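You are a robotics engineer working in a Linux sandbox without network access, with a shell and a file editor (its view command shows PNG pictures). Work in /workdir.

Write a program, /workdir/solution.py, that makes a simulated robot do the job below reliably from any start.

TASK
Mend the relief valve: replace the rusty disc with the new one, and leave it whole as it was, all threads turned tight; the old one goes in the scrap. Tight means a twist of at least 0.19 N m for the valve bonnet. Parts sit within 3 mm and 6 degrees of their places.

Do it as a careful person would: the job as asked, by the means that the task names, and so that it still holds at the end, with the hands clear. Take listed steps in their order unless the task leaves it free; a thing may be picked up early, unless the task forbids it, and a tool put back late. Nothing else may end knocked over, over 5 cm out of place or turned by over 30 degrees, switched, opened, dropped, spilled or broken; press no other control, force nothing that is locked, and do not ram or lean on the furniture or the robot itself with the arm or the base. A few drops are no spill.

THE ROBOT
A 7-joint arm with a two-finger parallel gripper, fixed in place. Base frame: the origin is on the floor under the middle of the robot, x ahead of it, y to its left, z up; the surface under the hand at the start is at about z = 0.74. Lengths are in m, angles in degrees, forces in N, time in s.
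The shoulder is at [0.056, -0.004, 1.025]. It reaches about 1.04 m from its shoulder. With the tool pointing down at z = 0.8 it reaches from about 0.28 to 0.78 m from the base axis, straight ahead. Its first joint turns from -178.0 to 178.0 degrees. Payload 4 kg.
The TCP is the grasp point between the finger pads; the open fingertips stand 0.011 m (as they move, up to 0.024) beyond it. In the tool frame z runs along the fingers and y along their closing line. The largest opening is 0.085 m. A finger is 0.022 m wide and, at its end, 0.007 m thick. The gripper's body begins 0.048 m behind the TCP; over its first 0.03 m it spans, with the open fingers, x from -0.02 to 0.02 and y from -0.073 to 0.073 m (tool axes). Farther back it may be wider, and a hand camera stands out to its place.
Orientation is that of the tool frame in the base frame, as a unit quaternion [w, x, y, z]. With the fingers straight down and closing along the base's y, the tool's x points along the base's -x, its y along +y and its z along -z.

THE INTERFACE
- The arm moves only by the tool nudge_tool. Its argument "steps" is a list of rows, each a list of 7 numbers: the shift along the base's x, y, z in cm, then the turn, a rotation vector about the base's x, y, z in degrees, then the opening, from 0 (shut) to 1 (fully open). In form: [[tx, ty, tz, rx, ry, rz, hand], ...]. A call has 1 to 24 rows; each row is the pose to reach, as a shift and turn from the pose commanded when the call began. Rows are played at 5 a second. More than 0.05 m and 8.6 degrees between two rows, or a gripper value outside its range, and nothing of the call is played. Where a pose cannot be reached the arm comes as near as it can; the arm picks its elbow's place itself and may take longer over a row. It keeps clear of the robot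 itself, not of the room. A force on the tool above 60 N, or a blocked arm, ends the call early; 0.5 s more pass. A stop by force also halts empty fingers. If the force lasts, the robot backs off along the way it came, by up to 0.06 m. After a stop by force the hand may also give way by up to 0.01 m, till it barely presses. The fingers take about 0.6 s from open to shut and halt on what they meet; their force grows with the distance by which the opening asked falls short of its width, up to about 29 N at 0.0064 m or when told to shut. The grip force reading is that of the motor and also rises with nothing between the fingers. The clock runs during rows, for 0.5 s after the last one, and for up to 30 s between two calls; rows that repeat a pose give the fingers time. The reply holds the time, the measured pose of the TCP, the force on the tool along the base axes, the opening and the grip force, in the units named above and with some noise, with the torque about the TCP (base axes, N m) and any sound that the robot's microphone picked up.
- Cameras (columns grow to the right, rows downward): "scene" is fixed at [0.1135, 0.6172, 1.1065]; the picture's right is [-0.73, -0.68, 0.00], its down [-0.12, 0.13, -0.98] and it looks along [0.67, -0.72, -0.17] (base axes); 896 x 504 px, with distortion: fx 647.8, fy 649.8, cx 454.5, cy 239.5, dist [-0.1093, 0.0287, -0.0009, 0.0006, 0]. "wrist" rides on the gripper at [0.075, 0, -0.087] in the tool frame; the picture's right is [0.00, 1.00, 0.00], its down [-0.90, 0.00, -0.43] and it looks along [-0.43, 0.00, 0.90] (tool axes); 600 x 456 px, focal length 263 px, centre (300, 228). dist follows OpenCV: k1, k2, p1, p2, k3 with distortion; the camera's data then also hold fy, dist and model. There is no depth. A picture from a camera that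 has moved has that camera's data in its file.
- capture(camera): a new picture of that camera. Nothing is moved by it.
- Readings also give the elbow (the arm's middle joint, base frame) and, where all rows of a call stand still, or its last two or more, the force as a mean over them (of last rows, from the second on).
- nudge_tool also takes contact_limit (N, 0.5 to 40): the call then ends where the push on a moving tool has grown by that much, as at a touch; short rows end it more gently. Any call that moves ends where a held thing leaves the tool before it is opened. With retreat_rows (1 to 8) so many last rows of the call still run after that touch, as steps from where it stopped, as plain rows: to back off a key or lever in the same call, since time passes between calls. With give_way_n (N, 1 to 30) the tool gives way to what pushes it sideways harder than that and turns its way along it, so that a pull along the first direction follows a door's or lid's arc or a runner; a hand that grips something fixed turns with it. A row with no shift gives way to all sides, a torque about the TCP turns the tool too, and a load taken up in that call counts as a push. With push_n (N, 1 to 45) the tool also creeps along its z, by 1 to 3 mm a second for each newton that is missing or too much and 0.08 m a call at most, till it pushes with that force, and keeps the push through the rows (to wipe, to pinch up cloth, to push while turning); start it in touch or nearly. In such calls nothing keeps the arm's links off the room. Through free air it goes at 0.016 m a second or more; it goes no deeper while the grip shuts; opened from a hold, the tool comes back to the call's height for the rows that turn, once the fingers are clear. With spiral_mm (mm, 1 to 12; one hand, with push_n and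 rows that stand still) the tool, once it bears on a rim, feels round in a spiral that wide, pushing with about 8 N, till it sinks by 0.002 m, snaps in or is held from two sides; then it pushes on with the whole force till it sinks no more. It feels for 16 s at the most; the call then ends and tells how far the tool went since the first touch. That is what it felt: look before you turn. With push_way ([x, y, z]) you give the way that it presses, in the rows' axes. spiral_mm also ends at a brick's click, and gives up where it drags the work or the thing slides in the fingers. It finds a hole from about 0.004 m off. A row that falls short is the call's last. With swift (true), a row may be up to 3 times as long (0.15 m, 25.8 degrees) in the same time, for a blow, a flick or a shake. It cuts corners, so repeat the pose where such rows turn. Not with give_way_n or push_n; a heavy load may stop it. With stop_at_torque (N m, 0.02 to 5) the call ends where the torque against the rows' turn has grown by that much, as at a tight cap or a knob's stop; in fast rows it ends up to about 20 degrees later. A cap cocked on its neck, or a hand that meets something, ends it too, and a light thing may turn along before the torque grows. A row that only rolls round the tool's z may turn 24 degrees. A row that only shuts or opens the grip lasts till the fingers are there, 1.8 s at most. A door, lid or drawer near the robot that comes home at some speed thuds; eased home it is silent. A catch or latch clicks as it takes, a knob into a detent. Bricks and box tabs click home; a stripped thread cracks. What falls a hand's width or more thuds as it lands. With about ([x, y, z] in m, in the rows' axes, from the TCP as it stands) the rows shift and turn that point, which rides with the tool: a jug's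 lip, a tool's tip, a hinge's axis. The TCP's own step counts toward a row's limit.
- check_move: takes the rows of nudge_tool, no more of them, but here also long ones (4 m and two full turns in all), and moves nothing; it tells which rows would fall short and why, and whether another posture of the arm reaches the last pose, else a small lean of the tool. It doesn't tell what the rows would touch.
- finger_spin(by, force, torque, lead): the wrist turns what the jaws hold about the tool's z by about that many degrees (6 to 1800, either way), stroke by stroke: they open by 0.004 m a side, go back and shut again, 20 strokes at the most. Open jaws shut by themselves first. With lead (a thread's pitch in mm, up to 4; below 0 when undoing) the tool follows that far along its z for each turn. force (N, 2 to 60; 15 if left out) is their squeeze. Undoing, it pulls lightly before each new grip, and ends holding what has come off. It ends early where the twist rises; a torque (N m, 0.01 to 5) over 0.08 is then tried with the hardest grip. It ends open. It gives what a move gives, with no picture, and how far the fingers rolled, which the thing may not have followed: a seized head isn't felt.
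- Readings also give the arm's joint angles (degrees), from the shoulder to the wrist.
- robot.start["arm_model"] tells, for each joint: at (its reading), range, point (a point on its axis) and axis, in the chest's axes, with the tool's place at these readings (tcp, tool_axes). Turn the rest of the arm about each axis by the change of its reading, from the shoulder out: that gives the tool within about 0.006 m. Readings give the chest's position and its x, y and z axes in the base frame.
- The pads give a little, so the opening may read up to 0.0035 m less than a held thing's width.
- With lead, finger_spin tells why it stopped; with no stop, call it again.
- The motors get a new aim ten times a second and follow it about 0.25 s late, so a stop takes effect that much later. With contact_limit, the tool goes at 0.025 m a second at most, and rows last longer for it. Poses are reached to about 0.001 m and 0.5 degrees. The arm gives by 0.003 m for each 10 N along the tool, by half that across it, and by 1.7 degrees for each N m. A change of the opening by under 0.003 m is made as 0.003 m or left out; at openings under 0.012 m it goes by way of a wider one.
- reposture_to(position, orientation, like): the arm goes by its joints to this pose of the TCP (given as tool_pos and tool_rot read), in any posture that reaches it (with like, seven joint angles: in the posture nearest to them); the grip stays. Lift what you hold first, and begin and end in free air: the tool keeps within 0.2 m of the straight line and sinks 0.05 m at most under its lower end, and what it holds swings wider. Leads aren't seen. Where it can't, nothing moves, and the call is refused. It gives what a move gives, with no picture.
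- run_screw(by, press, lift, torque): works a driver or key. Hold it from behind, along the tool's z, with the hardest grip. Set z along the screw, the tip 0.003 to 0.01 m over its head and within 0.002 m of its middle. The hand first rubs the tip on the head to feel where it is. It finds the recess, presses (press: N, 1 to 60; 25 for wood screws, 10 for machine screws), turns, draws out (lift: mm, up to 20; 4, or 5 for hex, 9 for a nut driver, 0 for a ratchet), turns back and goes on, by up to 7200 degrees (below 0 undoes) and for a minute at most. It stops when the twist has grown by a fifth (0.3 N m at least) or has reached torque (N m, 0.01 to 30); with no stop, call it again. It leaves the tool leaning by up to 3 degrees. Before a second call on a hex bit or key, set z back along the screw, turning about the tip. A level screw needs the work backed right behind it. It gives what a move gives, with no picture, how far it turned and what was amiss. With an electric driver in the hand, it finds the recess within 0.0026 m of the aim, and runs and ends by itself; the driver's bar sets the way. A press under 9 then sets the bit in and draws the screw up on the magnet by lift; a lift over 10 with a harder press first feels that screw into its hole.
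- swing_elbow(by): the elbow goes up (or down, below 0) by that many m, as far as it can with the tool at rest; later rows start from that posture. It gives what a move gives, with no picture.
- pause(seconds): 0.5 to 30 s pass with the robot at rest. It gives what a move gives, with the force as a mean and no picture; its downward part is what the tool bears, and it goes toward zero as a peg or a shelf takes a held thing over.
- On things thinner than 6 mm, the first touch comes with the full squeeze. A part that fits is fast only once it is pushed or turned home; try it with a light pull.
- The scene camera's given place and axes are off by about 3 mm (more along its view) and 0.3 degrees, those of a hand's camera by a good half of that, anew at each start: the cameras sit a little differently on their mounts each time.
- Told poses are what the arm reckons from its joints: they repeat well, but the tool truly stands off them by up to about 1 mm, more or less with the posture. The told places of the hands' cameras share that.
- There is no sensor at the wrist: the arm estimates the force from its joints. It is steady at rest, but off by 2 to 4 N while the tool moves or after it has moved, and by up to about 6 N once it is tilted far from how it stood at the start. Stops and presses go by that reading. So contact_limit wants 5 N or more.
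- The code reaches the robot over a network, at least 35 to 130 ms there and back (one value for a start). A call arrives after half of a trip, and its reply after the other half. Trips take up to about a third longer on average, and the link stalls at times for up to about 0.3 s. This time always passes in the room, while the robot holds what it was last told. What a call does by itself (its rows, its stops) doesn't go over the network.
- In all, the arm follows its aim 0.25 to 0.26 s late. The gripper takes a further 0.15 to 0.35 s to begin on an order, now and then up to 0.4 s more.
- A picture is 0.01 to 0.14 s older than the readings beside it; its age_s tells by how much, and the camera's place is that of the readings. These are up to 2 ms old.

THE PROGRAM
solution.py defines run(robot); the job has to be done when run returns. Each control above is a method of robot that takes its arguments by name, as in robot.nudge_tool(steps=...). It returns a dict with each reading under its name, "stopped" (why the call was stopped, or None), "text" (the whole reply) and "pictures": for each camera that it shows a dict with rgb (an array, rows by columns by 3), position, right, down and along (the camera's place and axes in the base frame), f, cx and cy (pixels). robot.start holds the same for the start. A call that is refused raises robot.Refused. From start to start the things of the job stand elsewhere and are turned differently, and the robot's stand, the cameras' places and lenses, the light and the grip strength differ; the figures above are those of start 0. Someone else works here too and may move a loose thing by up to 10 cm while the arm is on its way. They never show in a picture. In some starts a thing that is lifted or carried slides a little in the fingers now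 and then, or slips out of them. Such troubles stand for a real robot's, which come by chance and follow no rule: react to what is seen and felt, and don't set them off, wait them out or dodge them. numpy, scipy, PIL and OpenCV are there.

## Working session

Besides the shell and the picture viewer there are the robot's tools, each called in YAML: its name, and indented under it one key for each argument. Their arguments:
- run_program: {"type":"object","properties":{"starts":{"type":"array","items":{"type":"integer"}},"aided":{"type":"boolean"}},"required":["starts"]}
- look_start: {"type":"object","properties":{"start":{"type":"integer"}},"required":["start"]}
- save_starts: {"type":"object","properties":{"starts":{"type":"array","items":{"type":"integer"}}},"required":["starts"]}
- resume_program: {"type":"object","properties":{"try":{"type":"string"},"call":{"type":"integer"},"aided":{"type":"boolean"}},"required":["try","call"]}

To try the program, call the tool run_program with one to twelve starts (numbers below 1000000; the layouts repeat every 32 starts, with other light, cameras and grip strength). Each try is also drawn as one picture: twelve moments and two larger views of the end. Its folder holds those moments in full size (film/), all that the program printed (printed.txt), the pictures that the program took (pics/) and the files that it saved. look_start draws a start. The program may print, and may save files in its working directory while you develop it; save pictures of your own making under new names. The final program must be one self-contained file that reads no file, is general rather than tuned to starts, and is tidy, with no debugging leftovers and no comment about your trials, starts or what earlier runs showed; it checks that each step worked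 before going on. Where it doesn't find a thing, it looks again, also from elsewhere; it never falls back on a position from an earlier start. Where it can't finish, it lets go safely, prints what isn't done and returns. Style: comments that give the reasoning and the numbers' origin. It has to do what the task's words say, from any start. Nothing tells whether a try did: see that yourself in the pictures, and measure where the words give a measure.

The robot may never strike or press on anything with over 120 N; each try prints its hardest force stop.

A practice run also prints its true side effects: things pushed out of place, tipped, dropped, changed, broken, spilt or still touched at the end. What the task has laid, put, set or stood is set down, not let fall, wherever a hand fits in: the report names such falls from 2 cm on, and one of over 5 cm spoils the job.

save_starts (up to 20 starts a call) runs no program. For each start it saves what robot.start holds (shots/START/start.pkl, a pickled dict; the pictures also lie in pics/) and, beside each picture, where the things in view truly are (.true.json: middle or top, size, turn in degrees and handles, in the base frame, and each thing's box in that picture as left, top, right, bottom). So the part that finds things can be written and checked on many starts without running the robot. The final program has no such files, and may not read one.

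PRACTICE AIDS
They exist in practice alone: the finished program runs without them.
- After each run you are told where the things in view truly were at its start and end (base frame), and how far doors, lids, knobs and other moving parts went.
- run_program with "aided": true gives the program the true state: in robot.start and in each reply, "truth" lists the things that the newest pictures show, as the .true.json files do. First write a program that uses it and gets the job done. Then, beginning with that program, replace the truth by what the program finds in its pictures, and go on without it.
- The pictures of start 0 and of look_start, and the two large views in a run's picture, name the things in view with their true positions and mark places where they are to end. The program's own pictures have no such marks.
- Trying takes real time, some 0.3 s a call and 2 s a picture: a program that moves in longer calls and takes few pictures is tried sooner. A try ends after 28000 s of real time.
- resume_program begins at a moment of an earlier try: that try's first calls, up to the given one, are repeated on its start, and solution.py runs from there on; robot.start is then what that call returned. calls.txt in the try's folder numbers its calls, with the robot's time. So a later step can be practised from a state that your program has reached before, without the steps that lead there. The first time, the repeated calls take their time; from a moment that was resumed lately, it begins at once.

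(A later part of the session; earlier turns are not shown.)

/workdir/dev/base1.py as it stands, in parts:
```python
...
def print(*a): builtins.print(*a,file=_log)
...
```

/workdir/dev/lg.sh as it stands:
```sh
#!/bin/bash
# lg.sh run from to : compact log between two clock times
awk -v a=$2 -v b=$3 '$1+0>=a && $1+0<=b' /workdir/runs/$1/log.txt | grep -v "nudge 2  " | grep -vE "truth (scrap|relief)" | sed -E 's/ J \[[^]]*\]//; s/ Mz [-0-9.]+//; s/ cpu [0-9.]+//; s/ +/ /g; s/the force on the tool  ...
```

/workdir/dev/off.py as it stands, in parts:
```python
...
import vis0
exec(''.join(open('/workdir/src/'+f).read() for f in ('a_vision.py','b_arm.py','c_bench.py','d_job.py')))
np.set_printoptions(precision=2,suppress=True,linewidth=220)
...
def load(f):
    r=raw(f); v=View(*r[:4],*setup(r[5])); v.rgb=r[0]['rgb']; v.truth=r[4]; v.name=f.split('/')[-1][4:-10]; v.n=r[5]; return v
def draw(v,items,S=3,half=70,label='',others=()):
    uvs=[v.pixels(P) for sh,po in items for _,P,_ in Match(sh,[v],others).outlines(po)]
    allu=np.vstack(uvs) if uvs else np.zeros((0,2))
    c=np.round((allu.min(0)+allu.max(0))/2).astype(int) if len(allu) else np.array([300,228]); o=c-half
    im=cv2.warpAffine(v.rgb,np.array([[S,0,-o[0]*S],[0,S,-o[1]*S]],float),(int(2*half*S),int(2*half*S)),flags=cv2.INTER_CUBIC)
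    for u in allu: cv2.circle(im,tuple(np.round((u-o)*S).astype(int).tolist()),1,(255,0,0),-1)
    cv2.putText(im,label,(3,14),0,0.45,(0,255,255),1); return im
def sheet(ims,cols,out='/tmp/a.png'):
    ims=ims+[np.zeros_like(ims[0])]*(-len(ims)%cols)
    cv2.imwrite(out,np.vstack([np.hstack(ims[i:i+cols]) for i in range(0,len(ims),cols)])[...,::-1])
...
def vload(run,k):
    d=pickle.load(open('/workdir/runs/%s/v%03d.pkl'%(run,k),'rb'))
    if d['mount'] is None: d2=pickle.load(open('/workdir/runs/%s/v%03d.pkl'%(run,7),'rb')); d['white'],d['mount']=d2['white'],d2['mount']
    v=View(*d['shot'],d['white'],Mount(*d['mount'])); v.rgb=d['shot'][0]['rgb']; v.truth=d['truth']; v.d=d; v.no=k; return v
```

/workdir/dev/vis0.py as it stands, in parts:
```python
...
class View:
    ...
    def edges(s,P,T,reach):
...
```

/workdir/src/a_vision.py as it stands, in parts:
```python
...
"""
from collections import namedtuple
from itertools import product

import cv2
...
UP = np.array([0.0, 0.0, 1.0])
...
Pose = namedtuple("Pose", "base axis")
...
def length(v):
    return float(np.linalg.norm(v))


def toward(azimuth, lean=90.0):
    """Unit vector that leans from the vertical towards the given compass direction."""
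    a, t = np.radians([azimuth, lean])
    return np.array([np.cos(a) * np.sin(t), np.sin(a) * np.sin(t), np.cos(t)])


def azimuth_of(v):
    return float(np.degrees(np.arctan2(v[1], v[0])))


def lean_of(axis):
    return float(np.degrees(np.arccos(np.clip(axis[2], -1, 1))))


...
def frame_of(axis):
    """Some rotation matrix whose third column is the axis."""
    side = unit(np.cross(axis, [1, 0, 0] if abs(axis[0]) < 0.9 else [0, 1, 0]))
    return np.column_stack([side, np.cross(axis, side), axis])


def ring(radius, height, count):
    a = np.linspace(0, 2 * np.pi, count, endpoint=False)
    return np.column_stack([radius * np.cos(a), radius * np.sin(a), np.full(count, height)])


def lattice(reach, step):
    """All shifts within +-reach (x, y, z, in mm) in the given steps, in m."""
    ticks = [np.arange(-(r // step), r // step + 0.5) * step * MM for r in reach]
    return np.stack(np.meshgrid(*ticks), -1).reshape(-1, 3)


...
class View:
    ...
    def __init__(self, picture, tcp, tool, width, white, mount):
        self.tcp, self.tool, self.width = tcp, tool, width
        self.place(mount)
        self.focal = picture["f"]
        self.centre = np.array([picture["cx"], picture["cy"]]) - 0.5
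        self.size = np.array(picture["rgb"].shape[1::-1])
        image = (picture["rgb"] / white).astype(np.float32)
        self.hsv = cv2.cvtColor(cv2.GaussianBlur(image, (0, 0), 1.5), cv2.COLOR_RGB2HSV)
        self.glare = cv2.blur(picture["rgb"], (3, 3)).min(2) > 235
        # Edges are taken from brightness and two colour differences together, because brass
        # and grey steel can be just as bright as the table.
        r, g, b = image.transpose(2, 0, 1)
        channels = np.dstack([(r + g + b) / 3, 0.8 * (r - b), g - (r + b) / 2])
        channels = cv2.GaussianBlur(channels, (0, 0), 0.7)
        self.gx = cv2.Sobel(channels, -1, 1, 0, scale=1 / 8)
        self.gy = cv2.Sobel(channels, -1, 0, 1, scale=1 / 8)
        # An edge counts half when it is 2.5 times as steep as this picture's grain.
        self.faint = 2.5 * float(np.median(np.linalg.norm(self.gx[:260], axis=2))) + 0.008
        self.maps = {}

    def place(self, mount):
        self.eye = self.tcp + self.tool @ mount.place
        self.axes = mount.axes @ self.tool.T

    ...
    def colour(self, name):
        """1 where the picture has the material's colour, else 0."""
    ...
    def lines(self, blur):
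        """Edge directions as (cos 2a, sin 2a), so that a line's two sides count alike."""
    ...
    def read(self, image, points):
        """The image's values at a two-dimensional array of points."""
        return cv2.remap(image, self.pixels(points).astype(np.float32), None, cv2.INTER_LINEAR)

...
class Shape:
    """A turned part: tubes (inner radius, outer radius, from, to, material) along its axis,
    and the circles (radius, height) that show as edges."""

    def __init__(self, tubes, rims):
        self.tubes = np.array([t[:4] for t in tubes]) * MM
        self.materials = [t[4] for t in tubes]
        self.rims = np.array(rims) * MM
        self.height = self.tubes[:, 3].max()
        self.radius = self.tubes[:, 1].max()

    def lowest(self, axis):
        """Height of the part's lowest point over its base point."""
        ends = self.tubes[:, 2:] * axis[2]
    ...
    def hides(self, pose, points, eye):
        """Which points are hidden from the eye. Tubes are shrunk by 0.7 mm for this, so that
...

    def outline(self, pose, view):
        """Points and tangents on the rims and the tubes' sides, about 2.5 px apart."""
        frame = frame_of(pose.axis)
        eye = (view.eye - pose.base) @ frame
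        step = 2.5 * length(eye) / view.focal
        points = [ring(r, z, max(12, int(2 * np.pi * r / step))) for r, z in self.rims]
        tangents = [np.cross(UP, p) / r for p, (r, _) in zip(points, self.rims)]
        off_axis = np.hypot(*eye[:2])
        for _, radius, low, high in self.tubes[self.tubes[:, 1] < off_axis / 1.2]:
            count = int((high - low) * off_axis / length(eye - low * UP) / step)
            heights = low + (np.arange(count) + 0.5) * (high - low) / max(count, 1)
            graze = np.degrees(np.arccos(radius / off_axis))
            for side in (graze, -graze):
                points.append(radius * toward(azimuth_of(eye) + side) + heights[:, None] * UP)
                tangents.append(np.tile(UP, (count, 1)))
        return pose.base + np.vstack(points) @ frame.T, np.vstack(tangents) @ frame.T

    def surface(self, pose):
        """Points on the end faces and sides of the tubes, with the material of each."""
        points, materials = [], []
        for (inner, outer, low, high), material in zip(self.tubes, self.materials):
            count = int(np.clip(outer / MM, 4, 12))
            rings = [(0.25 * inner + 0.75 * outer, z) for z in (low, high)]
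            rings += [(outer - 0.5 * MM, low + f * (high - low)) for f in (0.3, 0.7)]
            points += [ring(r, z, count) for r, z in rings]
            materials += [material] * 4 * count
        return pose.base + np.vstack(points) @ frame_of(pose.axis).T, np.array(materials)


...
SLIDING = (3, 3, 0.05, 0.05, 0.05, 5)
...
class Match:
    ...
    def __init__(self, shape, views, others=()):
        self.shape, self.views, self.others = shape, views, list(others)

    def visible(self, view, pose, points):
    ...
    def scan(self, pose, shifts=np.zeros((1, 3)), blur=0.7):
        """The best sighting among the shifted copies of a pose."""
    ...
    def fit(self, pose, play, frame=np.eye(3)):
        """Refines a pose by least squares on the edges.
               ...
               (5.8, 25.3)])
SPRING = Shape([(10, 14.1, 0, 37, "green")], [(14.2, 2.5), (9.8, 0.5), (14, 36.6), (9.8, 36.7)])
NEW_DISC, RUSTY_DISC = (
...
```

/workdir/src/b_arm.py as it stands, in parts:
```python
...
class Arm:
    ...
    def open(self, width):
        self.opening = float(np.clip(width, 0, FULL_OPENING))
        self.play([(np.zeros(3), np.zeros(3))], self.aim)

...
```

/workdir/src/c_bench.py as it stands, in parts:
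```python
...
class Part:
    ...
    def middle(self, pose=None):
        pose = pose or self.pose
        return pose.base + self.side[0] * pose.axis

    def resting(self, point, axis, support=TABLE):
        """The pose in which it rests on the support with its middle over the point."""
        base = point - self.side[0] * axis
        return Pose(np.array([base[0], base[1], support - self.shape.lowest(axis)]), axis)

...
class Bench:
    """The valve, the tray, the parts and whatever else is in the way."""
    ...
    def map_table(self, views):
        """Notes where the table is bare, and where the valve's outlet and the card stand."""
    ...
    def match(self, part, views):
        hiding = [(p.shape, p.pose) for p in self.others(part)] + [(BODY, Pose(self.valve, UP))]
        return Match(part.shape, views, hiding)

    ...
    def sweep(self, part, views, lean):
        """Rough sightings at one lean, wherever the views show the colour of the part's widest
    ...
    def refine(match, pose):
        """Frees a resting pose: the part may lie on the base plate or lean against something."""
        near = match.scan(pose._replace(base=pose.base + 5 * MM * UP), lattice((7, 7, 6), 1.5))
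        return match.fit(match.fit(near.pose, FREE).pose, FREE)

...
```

View /tmp/a.png

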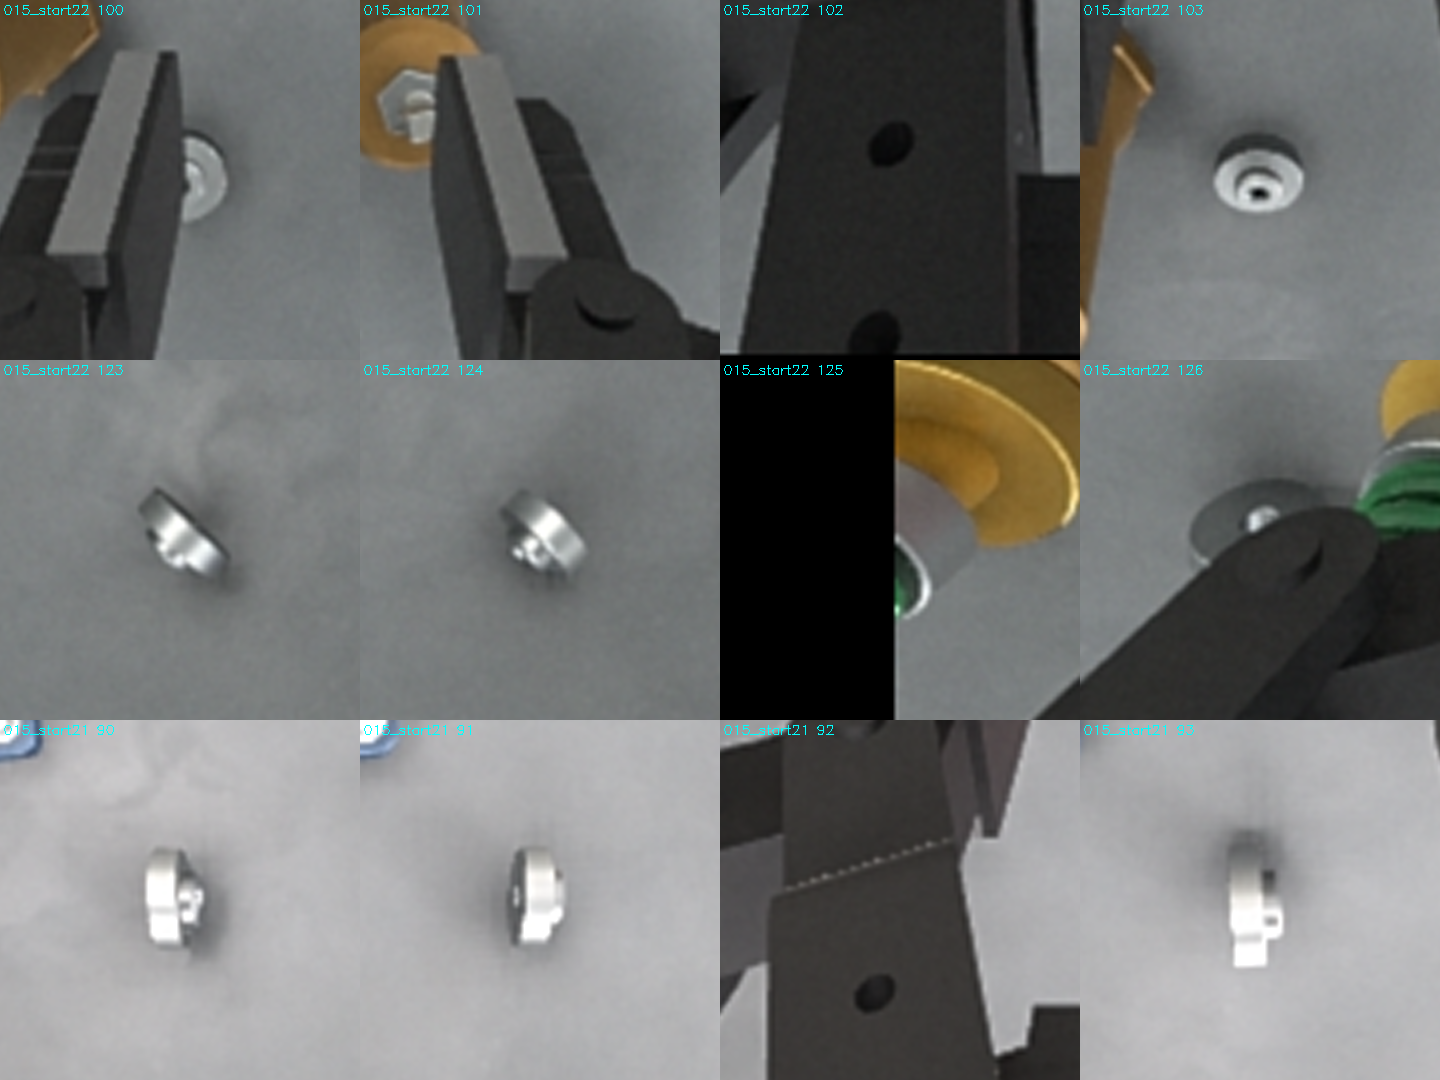

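```bash
cd /workdir; cat >> dev/off.py <<'E'
@functools.lru_cache(None)
def survey_of(run):
    vs=[vload(run,k) for k in range(1,5)]; b=Bench(); d=vload(run,12).d; b.valve,b.tray=d['valve'],d['tray']; b.map_table(vs); return b
def bench_at(run,k):
    import copy
    b=copy.deepcopy(survey_of(run)); d=vload(run,k).d
    if d['tray'] is not None: b.tray=d['tray']
    for p in b.parts:
        q=d['parts'][p.name]; p.pose=q[0] and Pose(*q[0]); p.found=q[1]
    return b
def fs(s): return 'none' if s.pose is None else '%s l%.0f az%.0f e%.2f c%.2f n%d m%.1f'%(np.round(s.pose.base*1e3),lean_of(s.pose.axis),azimuth_of(s.pose.axis),s.edges,s.colour,s.count,s.merit)
E
cat > /tmp/t4.py <<'E'
exec(open('/workdir/dev/off.py').read())
for run,ks,c in (('015_start22',(123,124),(0.606,0.179,0.756)),('015_start21',(90,91),(0.583,-0.053,0.756))):
    vs=[vload(run,k) for k in ks]; b=bench_at(run,ks[0]); p=b.stack[3]; m=b.match(p,vs)
    r=sorted(b.sweep(p,vs,90),key=lambda s:-s.merit)
    print(run,len(r))
    for s in r[:8]: print('  ',fs(s),'->',fs(b.refine(m,s.pose)))
    for s in r:
        if s.pose and length(p.middle(s.pose)-c)<0.02: print(' near',fs(s),'->',fs(b.refine(m,s.pose)))
    t=max((m.fit(m.scan(p.resting(np.array(c),toward(a,90)),lattice((4,4,0),1)).pose,SLIDING) for a in range(0,360,10)),key=lambda s:s.merit); print(' true',fs(t))
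E
python3 /tmp/t4.py; python3 - <<'E'
import pickle
d=pickle.load(open('/workdir/runs/015_start22/v124.pkl','rb')); print([t for t in d['truth'] if 'plate' in t['name']])
E
```

```text
015_start22 57
   [ 610. -284.  756.] l90 az0 e0.70 c0.76 n81 m3.5 -> [ 609. -285.  755.] l89 az-3 e0.56 c0.82 n74 m2.5
   [ 610. -276.  756.] l90 az0 e0.68 c0.77 n82 m3.4 -> [ 609. -280.  757.] l89 az-3 e0.53 c0.81 n72 m2.3
   [ 610. -241.  756.] l90 az0 e0.57 c0.78 n85 m2.6 -> [ 609. -247.  765.] l90 az-2 e0.45 c0.85 n77 m1.8
   [627.  14. 756.] l90 az-160 e0.39 c1.00 n173 m2.5 -> [628.  14. 757.] l95 az-161 e0.26 c1.00 n163 m0.8
   [ 610. -184.  756.] l90 az0 e0.42 c0.82 n118 m2.0 -> [ 609. -189.  758.] l90 az-1 e0.38 c0.80 n93 m1.4
   [620.  41. 756.] l90 az0 e0.37 c0.84 n176 m1.9 -> [619.  43. 753.] l86 az-0 e0.39 c0.81 n178 m2.1
   [660. 125. 756.] l90 az-80 e0.35 c0.87 n194 m1.8 -> [663. 125. 756.] l92 az-85 e0.34 c0.82 n194 m1.6
   [ 886. -133.  756.] l90 az-120 e0.45 c1.00 n47 m1.7 -> [ 881. -131.  756.] l91 az-125 e0.36 c1.00 n63 m1.3
 near [585. 176. 756.] l90 az0 e0.18 c1.00 n173 m-0.3 -> [584. 175. 755.] l93 az6 e0.14 c1.00 n192 m-0.8
 near [618. 197. 756.] l90 az-120 e0.13 c1.00 n161 m-0.9 -> [614. 198. 754.] l88 az-121 e0.12 c1.00 n180 m-1.0
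 near [605. 190. 756.] l90 az80 e0.09 c1.00 n167 m-1.4 -> [609. 185. 757.] l90 az75 e0.12 c1.00 n168 m-1.1
 true [600. 183. 756.] l90 az-29 e0.14 c1.00 n167 m-0.8
015_start21 51
   [ 617. -313.  756.] l90 az-160 e0.47 c1.00 n165 m3.5 -> [ 618. -315.  754.] l92 az-166 e0.43 c1.00 n164 m2.9
   [ 617. -321.  756.] l90 az-160 e0.43 c1.00 n153 m2.9 -> [ 618. -316.  754.] l92 az-167 e0.43 c1.00 n164 m2.9
   [ 612. -274.  756.] l90 az0 e0.45 c0.91 n150 m2.8 -> [ 613. -275.  760.] l84 az-2 e0.51 c0.86 n152 m3.3
   [530. 131. 756.] l90 az0 e0.38 c1.00 n170 m2.4 -> [529. 131. 755.] l96 az-0 e0.19 c1.00 n186 m-0.1
   [ 612. -241.  756.] l90 az0 e0.39 c0.91 n156 m2.2 -> [ 615. -247.  760.] l89 az0 e0.37 c0.80 n152 m1.7
   [732. -82. 756.] l90 az-80 e0.37 c1.00 n157 m2.1 -> [730. -83. 759.] l94 az-89 e0.38 c1.00 n178 m2.4
   [657. -25. 756.] l90 az80 e0.39 c0.87 n165 m2.1 -> [665. -32. 754.] l96 az90 e0.29 c0.99 n178 m1.2
   [ 610. -201.  756.] l90 az0 e0.40 c0.81 n161 m2.0 -> [ 611. -203.  755.] l84 az2 e0.52 c0.76 n181 m3.3
 near [580. -58. 756.] l90 az80 e0.19 c1.00 n157 m-0.1 -> [583. -59. 756.] l90 az84 e0.22 c1.00 n159 m0.2
 near [610. -59. 756.] l90 az160 e0.12 c1.00 n162 m-1.0 -> [613. -56. 754.] l94 az165 e0.16 c1.00 n182 m-0.5
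 true [583. -59. 756.] l90 az84 e0.22 c1.00 n158 m0.2
[{'name': 'spring plate', 'centre': [0.68, 0.05, 0.835], 'size': [0.031, 0.031, 0.014], 'yaw': -70.0, 'tilt': 0, 'foot_top_z': [0.828, 0.842]}, {'name': 'spring plate', 'centre': [0.606, 0.179, 0.756], 'size': [0.031, 0.031, 0.014], 'yaw': -117.0, 'tilt': 90, 'foot_top_z': [0.736, 0.776]}]
```

```bash
cd /workdir; cat > /tmp/t5.py <<'E'
exec(open('/workdir/dev/off.py').read())
ims=[]
for run,ks,c in (('015_start22',(123,124),(0.606,0.179,0.756)),('015_start21',(90,91),(0.583,-0.053,0.756))):
    vs=[vload(run,k) for k in ks]; b=bench_at(run,ks[0]); p=b.stack[3]; m=b.match(p,vs)
    t=max((m.fit(m.scan(p.resting(np.array(c),toward(a,90)),lattice((4,4,0),1)).pose,SLIDING) for a in range(0,360,10)),key=lambda s:s.merit); print(' true',fs(t))
    for v in vs:
        ims.append(draw(v,[(p.shape,t.pose)],S=8,half=22))
        L=v.lines(0.7); rgb=v.rgb; mag=np.linalg.norm(L,axis=2); ang=np.arctan2(L[...,1],L[...,0])
        v.rgb=cv2.cvtColor(np.dstack([(np.degrees(ang)%360/2),np.full(mag.shape,200),np.clip(mag*255,0,255)]).astype(np.uint8),cv2.COLOR_HSV2RGB)
        ims.append(draw(v,[(p.shape,t.pose)],S=8,half=22)); v.rgb=rgb; print(v.faint)
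sheet(ims,4)
E
python3 /tmp/t5.py
```

```text
 true [600. 183. 756.] l90 az-29 e0.14 c1.00 n167 m-0.8
0.019898449156433344
0.019101423297077418
 true [583. -59. 756.] l90 az84 e0.22 c1.00 n158 m0.2
0.016049147436395288
0.016016632054932416
```

View /tmp/a.png

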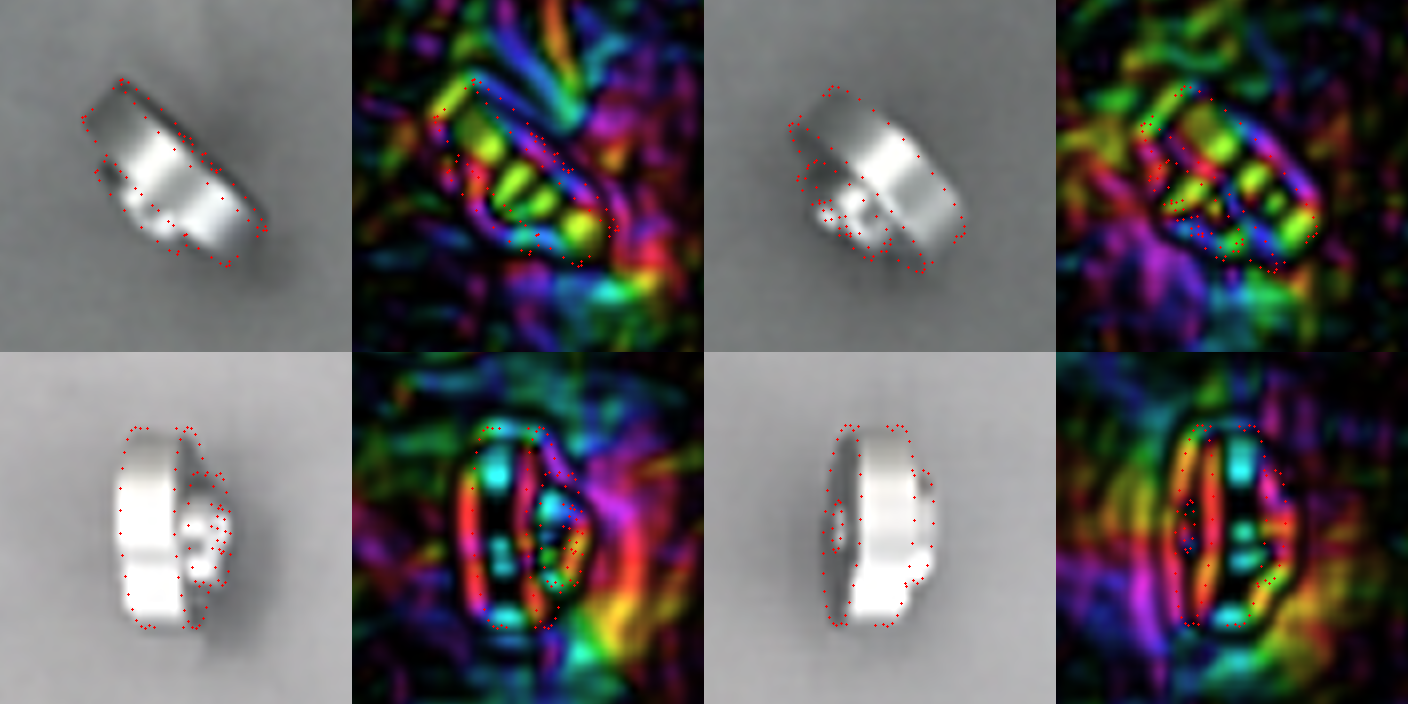

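```bash
cd /workdir; dev/lg.sh 015_start18 465 640 150 | grep -E "fit|ident" | cut -c1-140; cat > /tmp/t6.py <<'E'
exec(open('/workdir/dev/off.py').read())
run='015_start18'; ims=[]
for k in (73,74,75,79,80,81,82,83,88,99):
    v=vload(run,k); po=Pose(*vload(run,k+(2 if k in(73,79) else 1)).d['parts']['spring'][0])
    ims.append(draw(v,[(SPRING,po)],S=2.5,half=70,label=str(k)))
sheet(ims,5)
E
python3 /tmp/t6.py
```

```text
 483.3 < identify spring [v73, v74] P([0.5385 0.0009 0.7522] lean 95.7 az -96) = P([ 0.5326 -0.033 0.7469] lean 83.2 az 82)
 493.9 fit [v75] S(P([ 0.5351 -0.0313 0.7469] lean 83.2 az 83) e0.34 c0.90 n127 m1.4) moved [ 0.1 -0.1 -0. ]
 498.2 fit [v76] S(P([ 0.5364 -0.0313 0.7469] lean 83.2 az 83) e0.24 c0.91 n152 m0.4) moved [ 0.1 -0. -0. ]
 521.9 fit [v79, v80] S(P([0.5381 0.0054 0.7518] lean 90.0 az -95) e0.37 c0.75 n237 m2.0) moved [-0.1 0.3 0. ]
 521.9 < identify spring [v79, v80] P([0.5394 0.0048 0.7531] lean 86.7 az -96) = P([0.5381 0.0054 0.7518] lean 90.0 az -95)
 532.2 fit [v81] S(P([0.5391 0.0024 0.7518] lean 90.0 az -96) e0.34 c0.83 n116 m1.2) moved [ 0.4 -0. -0. ]
 536.3 fit [v82] S(P([0.5393 0.0061 0.7518] lean 90.0 az -96) e0.36 c0.71 n154 m1.4) moved [-0.4 0.1 0. ]
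 539.9 fit [v83] S(P([0.5384 0.0056 0.7518] lean 90.0 az -95) e0.30 c0.78 n139 m1.0) moved [-0.2 -0. 0. ]
 561.7 fit [v86, v87] S(P([ 0.5302 -0.033 0.7505] lean 90.0 az 85) e0.41 c0.81 n235 m2.7) moved [ 0.3 -0.1 0. ]
 561.7 < identify spring [v86, v87] P([0.5353 0.0049 0.7541] lean 86.7 az -95) = P([ 0.5302 -0.033 0.7505] lean 90.0 az 85)
 571.3 fit [v88] S(P([ 0.5318 -0.0332 0.7505] lean 90.0 az 85) e0.34 c0.96 n118 m1.5) moved [-0.2 -0.1 -0. ]
 575.3 fit [v89] S(P([ 0.5318 -0.0331 0.7505] lean 90.0 az 85) e0.32 c0.89 n144 m1.3) moved [-0. 0.1 -0. ]
 597.5 fit [v92, v93] S(P([0.5345 0.0044 0.7541] lean 90.0 az -95) e0.41 c0.76 n243 m2.5) moved [-0. 0.2 -0. ]
 597.5 < identify spring [v92, v93] P([0.5353 0.0053 0.7502] lean 85.6 az -96) = P([0.5345 0.0044 0.7541] lean 90.0 az -95)
 607.1 fit [v94] S(P([0.5347 0.0028 0.7541] lean 90.0 az -95) e0.35 c0.82 n118 m1.4) moved [0.2 0.1 0. ]
 611.1 fit [v95] S(P([0.5348 0.0048 0.7541] lean 90.0 az -95) e0.39 c0.71 n151 m1.7) moved [ 0.1 0.2 -0. ]
 614.6 fit [v96] S(P([0.535 0.0046 0.7541] lean 90.0 az -95) e0.44 c0.81 n115 m2.0) moved [-0.2 -0.1 -0. ]
 618.1 fit [v97] S(P([0.5349 0.0047 0.7835] lean 90.2 az -95) e0.42 c0.70 n116 m1.7) moved [-0.2 -0. -0. ]
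 627.9 fit [v98] S(P([0.7508 0.2696 0.78 ] lean 0.5 az -134) e0.45 c0.52 n114 m1.4) moved [ 0.7 -0.4 -0. ]
 637.3 fit [v99] S(P([0.7571 0.2681 0.74 ] lean 0.0 az 132) e0.26 c0.86 n144 m0.6) moved [ 1. -0.2 -0. ]
```

View /tmp/a.png

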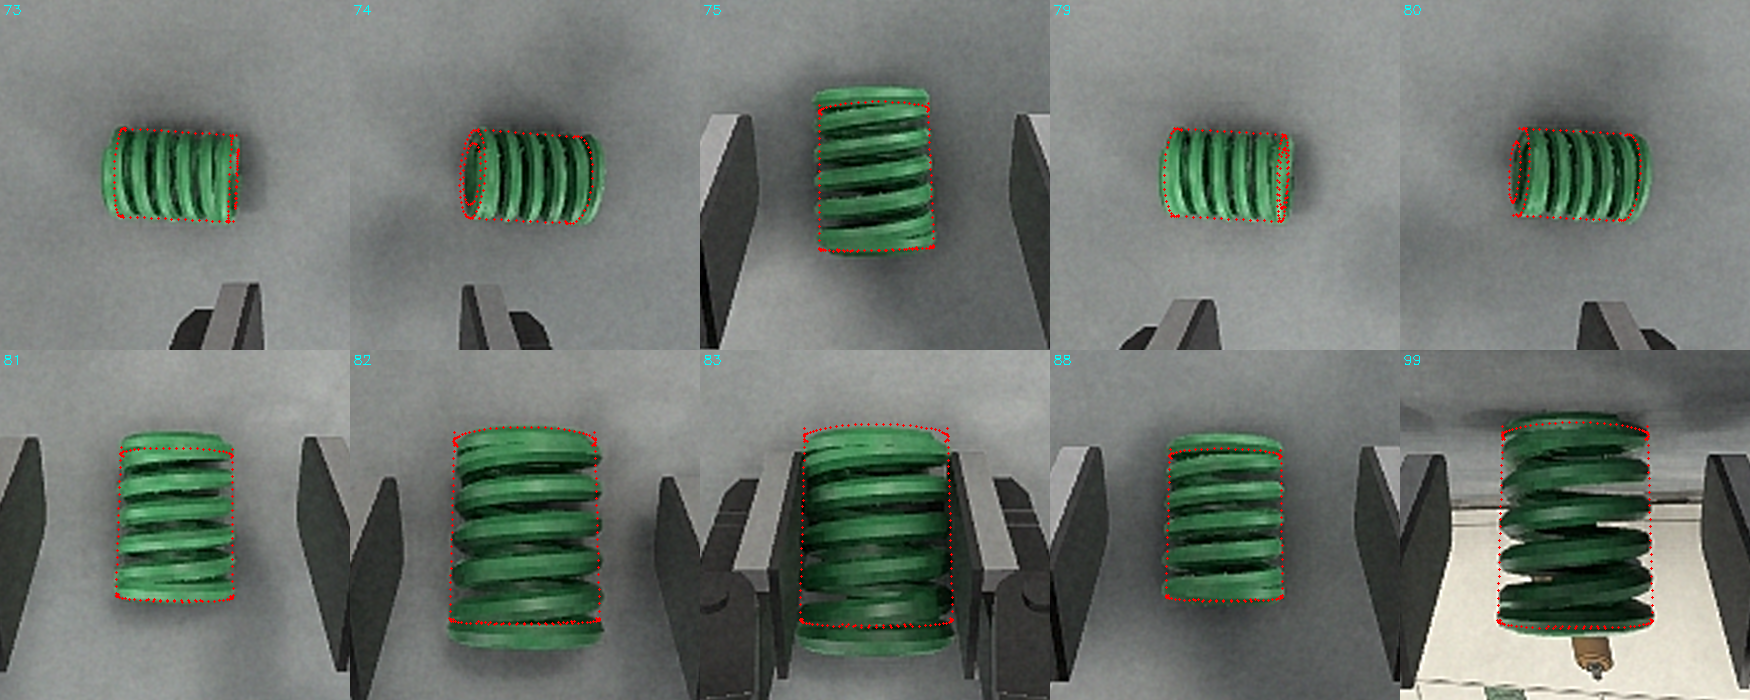

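```bash
cd /workdir; cp -r src /tmp/src_v2; cat > dev/ed.py <<'E'
A,B,C,D=['/workdir/src/'+x for x in ('a_vision.py','b_arm.py','c_bench.py','d_job.py')]
def sub(f,a,b):
    s=open(f).read(); assert s.count(a)==1,(f,a,s.count(a)); open(f,'w').write(s.replace(a,b))
def between(f,a,z,b):
    """replace from the start of a up to the start of z"""
    s=open(f).read(); assert s.count(a)==1,(f,a,s.count(a)); i=s.index(a); j=s.index(z,i+1); open(f,'w').write(s[:i]+b+s[j:])
E
python3 - <<'E'
exec(open('/workdir/dev/ed.py').read())
sub(A,'from collections import namedtuple\n','from collections import namedtuple\nfrom copy import copy\n')
between(A,'''        channels = np.dstack([(r + g + b) / 3''','''    def place(self, mount):''','''        self.take_edges(np.dstack([(r + g + b) / 3, 0.8 * (r - b), g - (r + b) / 2]))
        # An edge counts half when it is 2.5 times as steep as this picture's grain.
        self.faint = 2.5 * float(np.median(np.linalg.norm(self.gx[:260], axis=2))) + 0.008

    def take_edges(self, channels):
        channels = cv2.GaussianBlur(channels, (0, 0), 0.7)
        self.gx = cv2.Sobel(channels, -1, 1, 0, scale=1 / 8)
        self.gy = cv2.Sobel(channels, -1, 0, 1, scale=1 / 8)
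        self.maps = {}

    def silhouette(self, name):
        """The same view with no other edges than those around a material. Gaps of up to 15 px
        are closed, which is 5 mm at the fingers."""
        if (name, "silhouette") not in self.maps:
            disk = cv2.getStructuringElement(cv2.MORPH_ELLIPSE, (17, 17))
            mask = cv2.morphologyEx(self.colour(name), cv2.MORPH_CLOSE, disk)
            view = self.maps[name, "silhouette"] = copy(self)
            view.take_edges(cv2.GaussianBlur(np.dstack([mask] * 3), (0, 0), 1))
            view.maps[name] = mask
        return self.maps[name, "silhouette"]

''')
between(A,'''    def outline(self, pose, view):''','''    def surface(self, pose):''','''    def outline(self, pose, view):
        """Points and tangents on the rims and the tubes' sides, 2.5 px apart in the picture."""
        frame = frame_of(pose.axis)
        eye = (view.eye - pose.base) @ frame
        step = 2.5 * length(eye - self.height / 2 * UP) / view.focal
        points = [ring(r, z, int(2 * np.pi * r / step) + 1) for r, z in self.rims]
        tangents = [np.cross(UP, p) / r for p, (r, _) in zip(points, self.rims)]
        off_axis = np.hypot(*eye[:2])
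        for _, radius, low, high in self.tubes[self.tubes[:, 1] < off_axis / 1.2]:
            heights = np.arange(low + step / 2, high, step)
            graze = np.degrees(np.arccos(radius / off_axis))
            for side in (graze, -graze):
                points.append(radius * toward(azimuth_of(eye) + side) + heights[:, None] * UP)
                tangents.append(np.tile(UP, (len(heights), 1)))
        points, tangents = np.vstack(points), np.vstack(tangents)
        # Stretches that run along the line of sight look short and are thinned out.
        share = (np.linalg.norm(np.cross(tangents, points - eye), axis=1)
                 / np.linalg.norm(points - eye, axis=1))
        keep = np.diff(np.floor(np.cumsum(share)), prepend=0) > 0
        points, tangents = pose.base + points[keep] @ frame.T, tangents[keep] @ frame.T
        if self.coiled:
            outer = ~self.hides(pose, points, 2 * points - view.eye)
            points, tangents = points[outer], tangents[outer]
        return points, tangents

''')
sub(A,'''    and the circles (radius, height) that show as edges."""

    def __init__(self, tubes, rims):
''','''    and the circles (radius, height) that show as edges. Coils would be taken for such circles,
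    so only the silhouette of a coiled part counts."""

    def __init__(self, tubes, rims, coiled=False):
        self.coiled = coiled
''')
sub(A,'''        self.shape, self.views, self.others = shape, views, list(others)
''','''        self.shape, self.others = shape, list(others)
        self.views = [v.silhouette(shape.materials[0]) if shape.coiled else v for v in views]
''')
sub(A,'''SPRING = Shape([(10, 14.1, 0, 37, "green")], [(14.2, 2.5), (9.8, 0.5), (14, 36.6), (9.8, 36.7)])''',
 '''SPRING = Shape([(0, 14.1, 0, 37, "green")], [(14.1, 0.5), (14.1, 36.5)], coiled=True)''')
E
cat > /tmp/t7.py <<'E'
exec(open('/workdir/dev/off.py').read())
run='015_start18'; ims=[]
for k in (73,74,75,79,80,81,82,83,88,99,97,98,104,105,106,107,108,109,110,111):
    v=vload(run,k); d=vload(run,k+(2 if k in(73,79) else 1)).d; po=Pose(*d['parts']['spring'][0]); b=bench_at(run,k)
    h=v.d['hold']
    if h: po=Pose(v.tcp+v.tool@h[1][0],v.tool@h[1][1])
    m=b.match(b.stack[2],[v]); s=m.fit(m.scan(po,lattice((8,8,0),0.6)).pose,SLIDING); print(k,fs(s))
    if s.pose: ims.append(draw(v,[(SPRING,s.pose)],S=2.5,half=70,label=str(k),others=m.others))
sheet(ims,5)
E
python3 /tmp/t7.py; python3 /tmp/t4.py | grep -E "true|start"
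```

```text
73 [532. -33. 747.] l83 az81 e0.67 c0.77 n72 m3.1
74 [533. -35. 747.] l83 az82 e0.91 c1.00 n69 m5.9
75 [535. -34. 747.] l83 az82 e0.57 c0.96 n83 m3.2
79 [538.   4. 752.] l90 az-96 e0.76 c0.95 n66 m4.3
80 [538.   3. 752.] l90 az-96 e0.87 c1.00 n67 m5.5
81 [539.   2. 752.] l90 az-95 e0.70 c0.84 n82 m3.8
82 [539.   4. 752.] l90 az-96 e0.52 c0.93 n106 m3.1
83 [538.   2. 752.] l90 az-95 e0.45 c0.98 n101 m2.4
88 [532. -35. 751.] l90 az85 e0.59 c0.96 n83 m3.4
99 [750. 272. 740.] l0 az-27 e0.37 c0.84 n109 m1.5
97 [535.   3. 783.] l90 az-96 e0.68 c0.91 n84 m4.0
98 [755. 267. 780.] l0 az-134 e0.42 c1.00 n81 m2.0
104 [751. 271. 740.] l0 az-180 e0.88 c1.00 n81 m6.1
105 [750. 271. 740.] l0 az-68 e0.79 c1.00 n106 m6.1
106 [751. 271. 740.] l0 az-70 e0.45 c1.00 n105 m2.5
107 [708. 197. 896.] l0 az98 e0.50 c1.00 n108 m3.1
108 [681. 149. 896.] l0 az62 e0.53 c1.00 n108 m3.4
109 [680. 149. 837.] l0 az14 e0.62 c0.89 n111 m4.0
110 none
111 none
015_start22 57
 true [600. 183. 756.] l90 az-27 e0.17 c1.00 n109 m-0.3
015_start21 51
 true [583. -59. 756.] l90 az84 e0.30 c1.00 n104 m1.0
```

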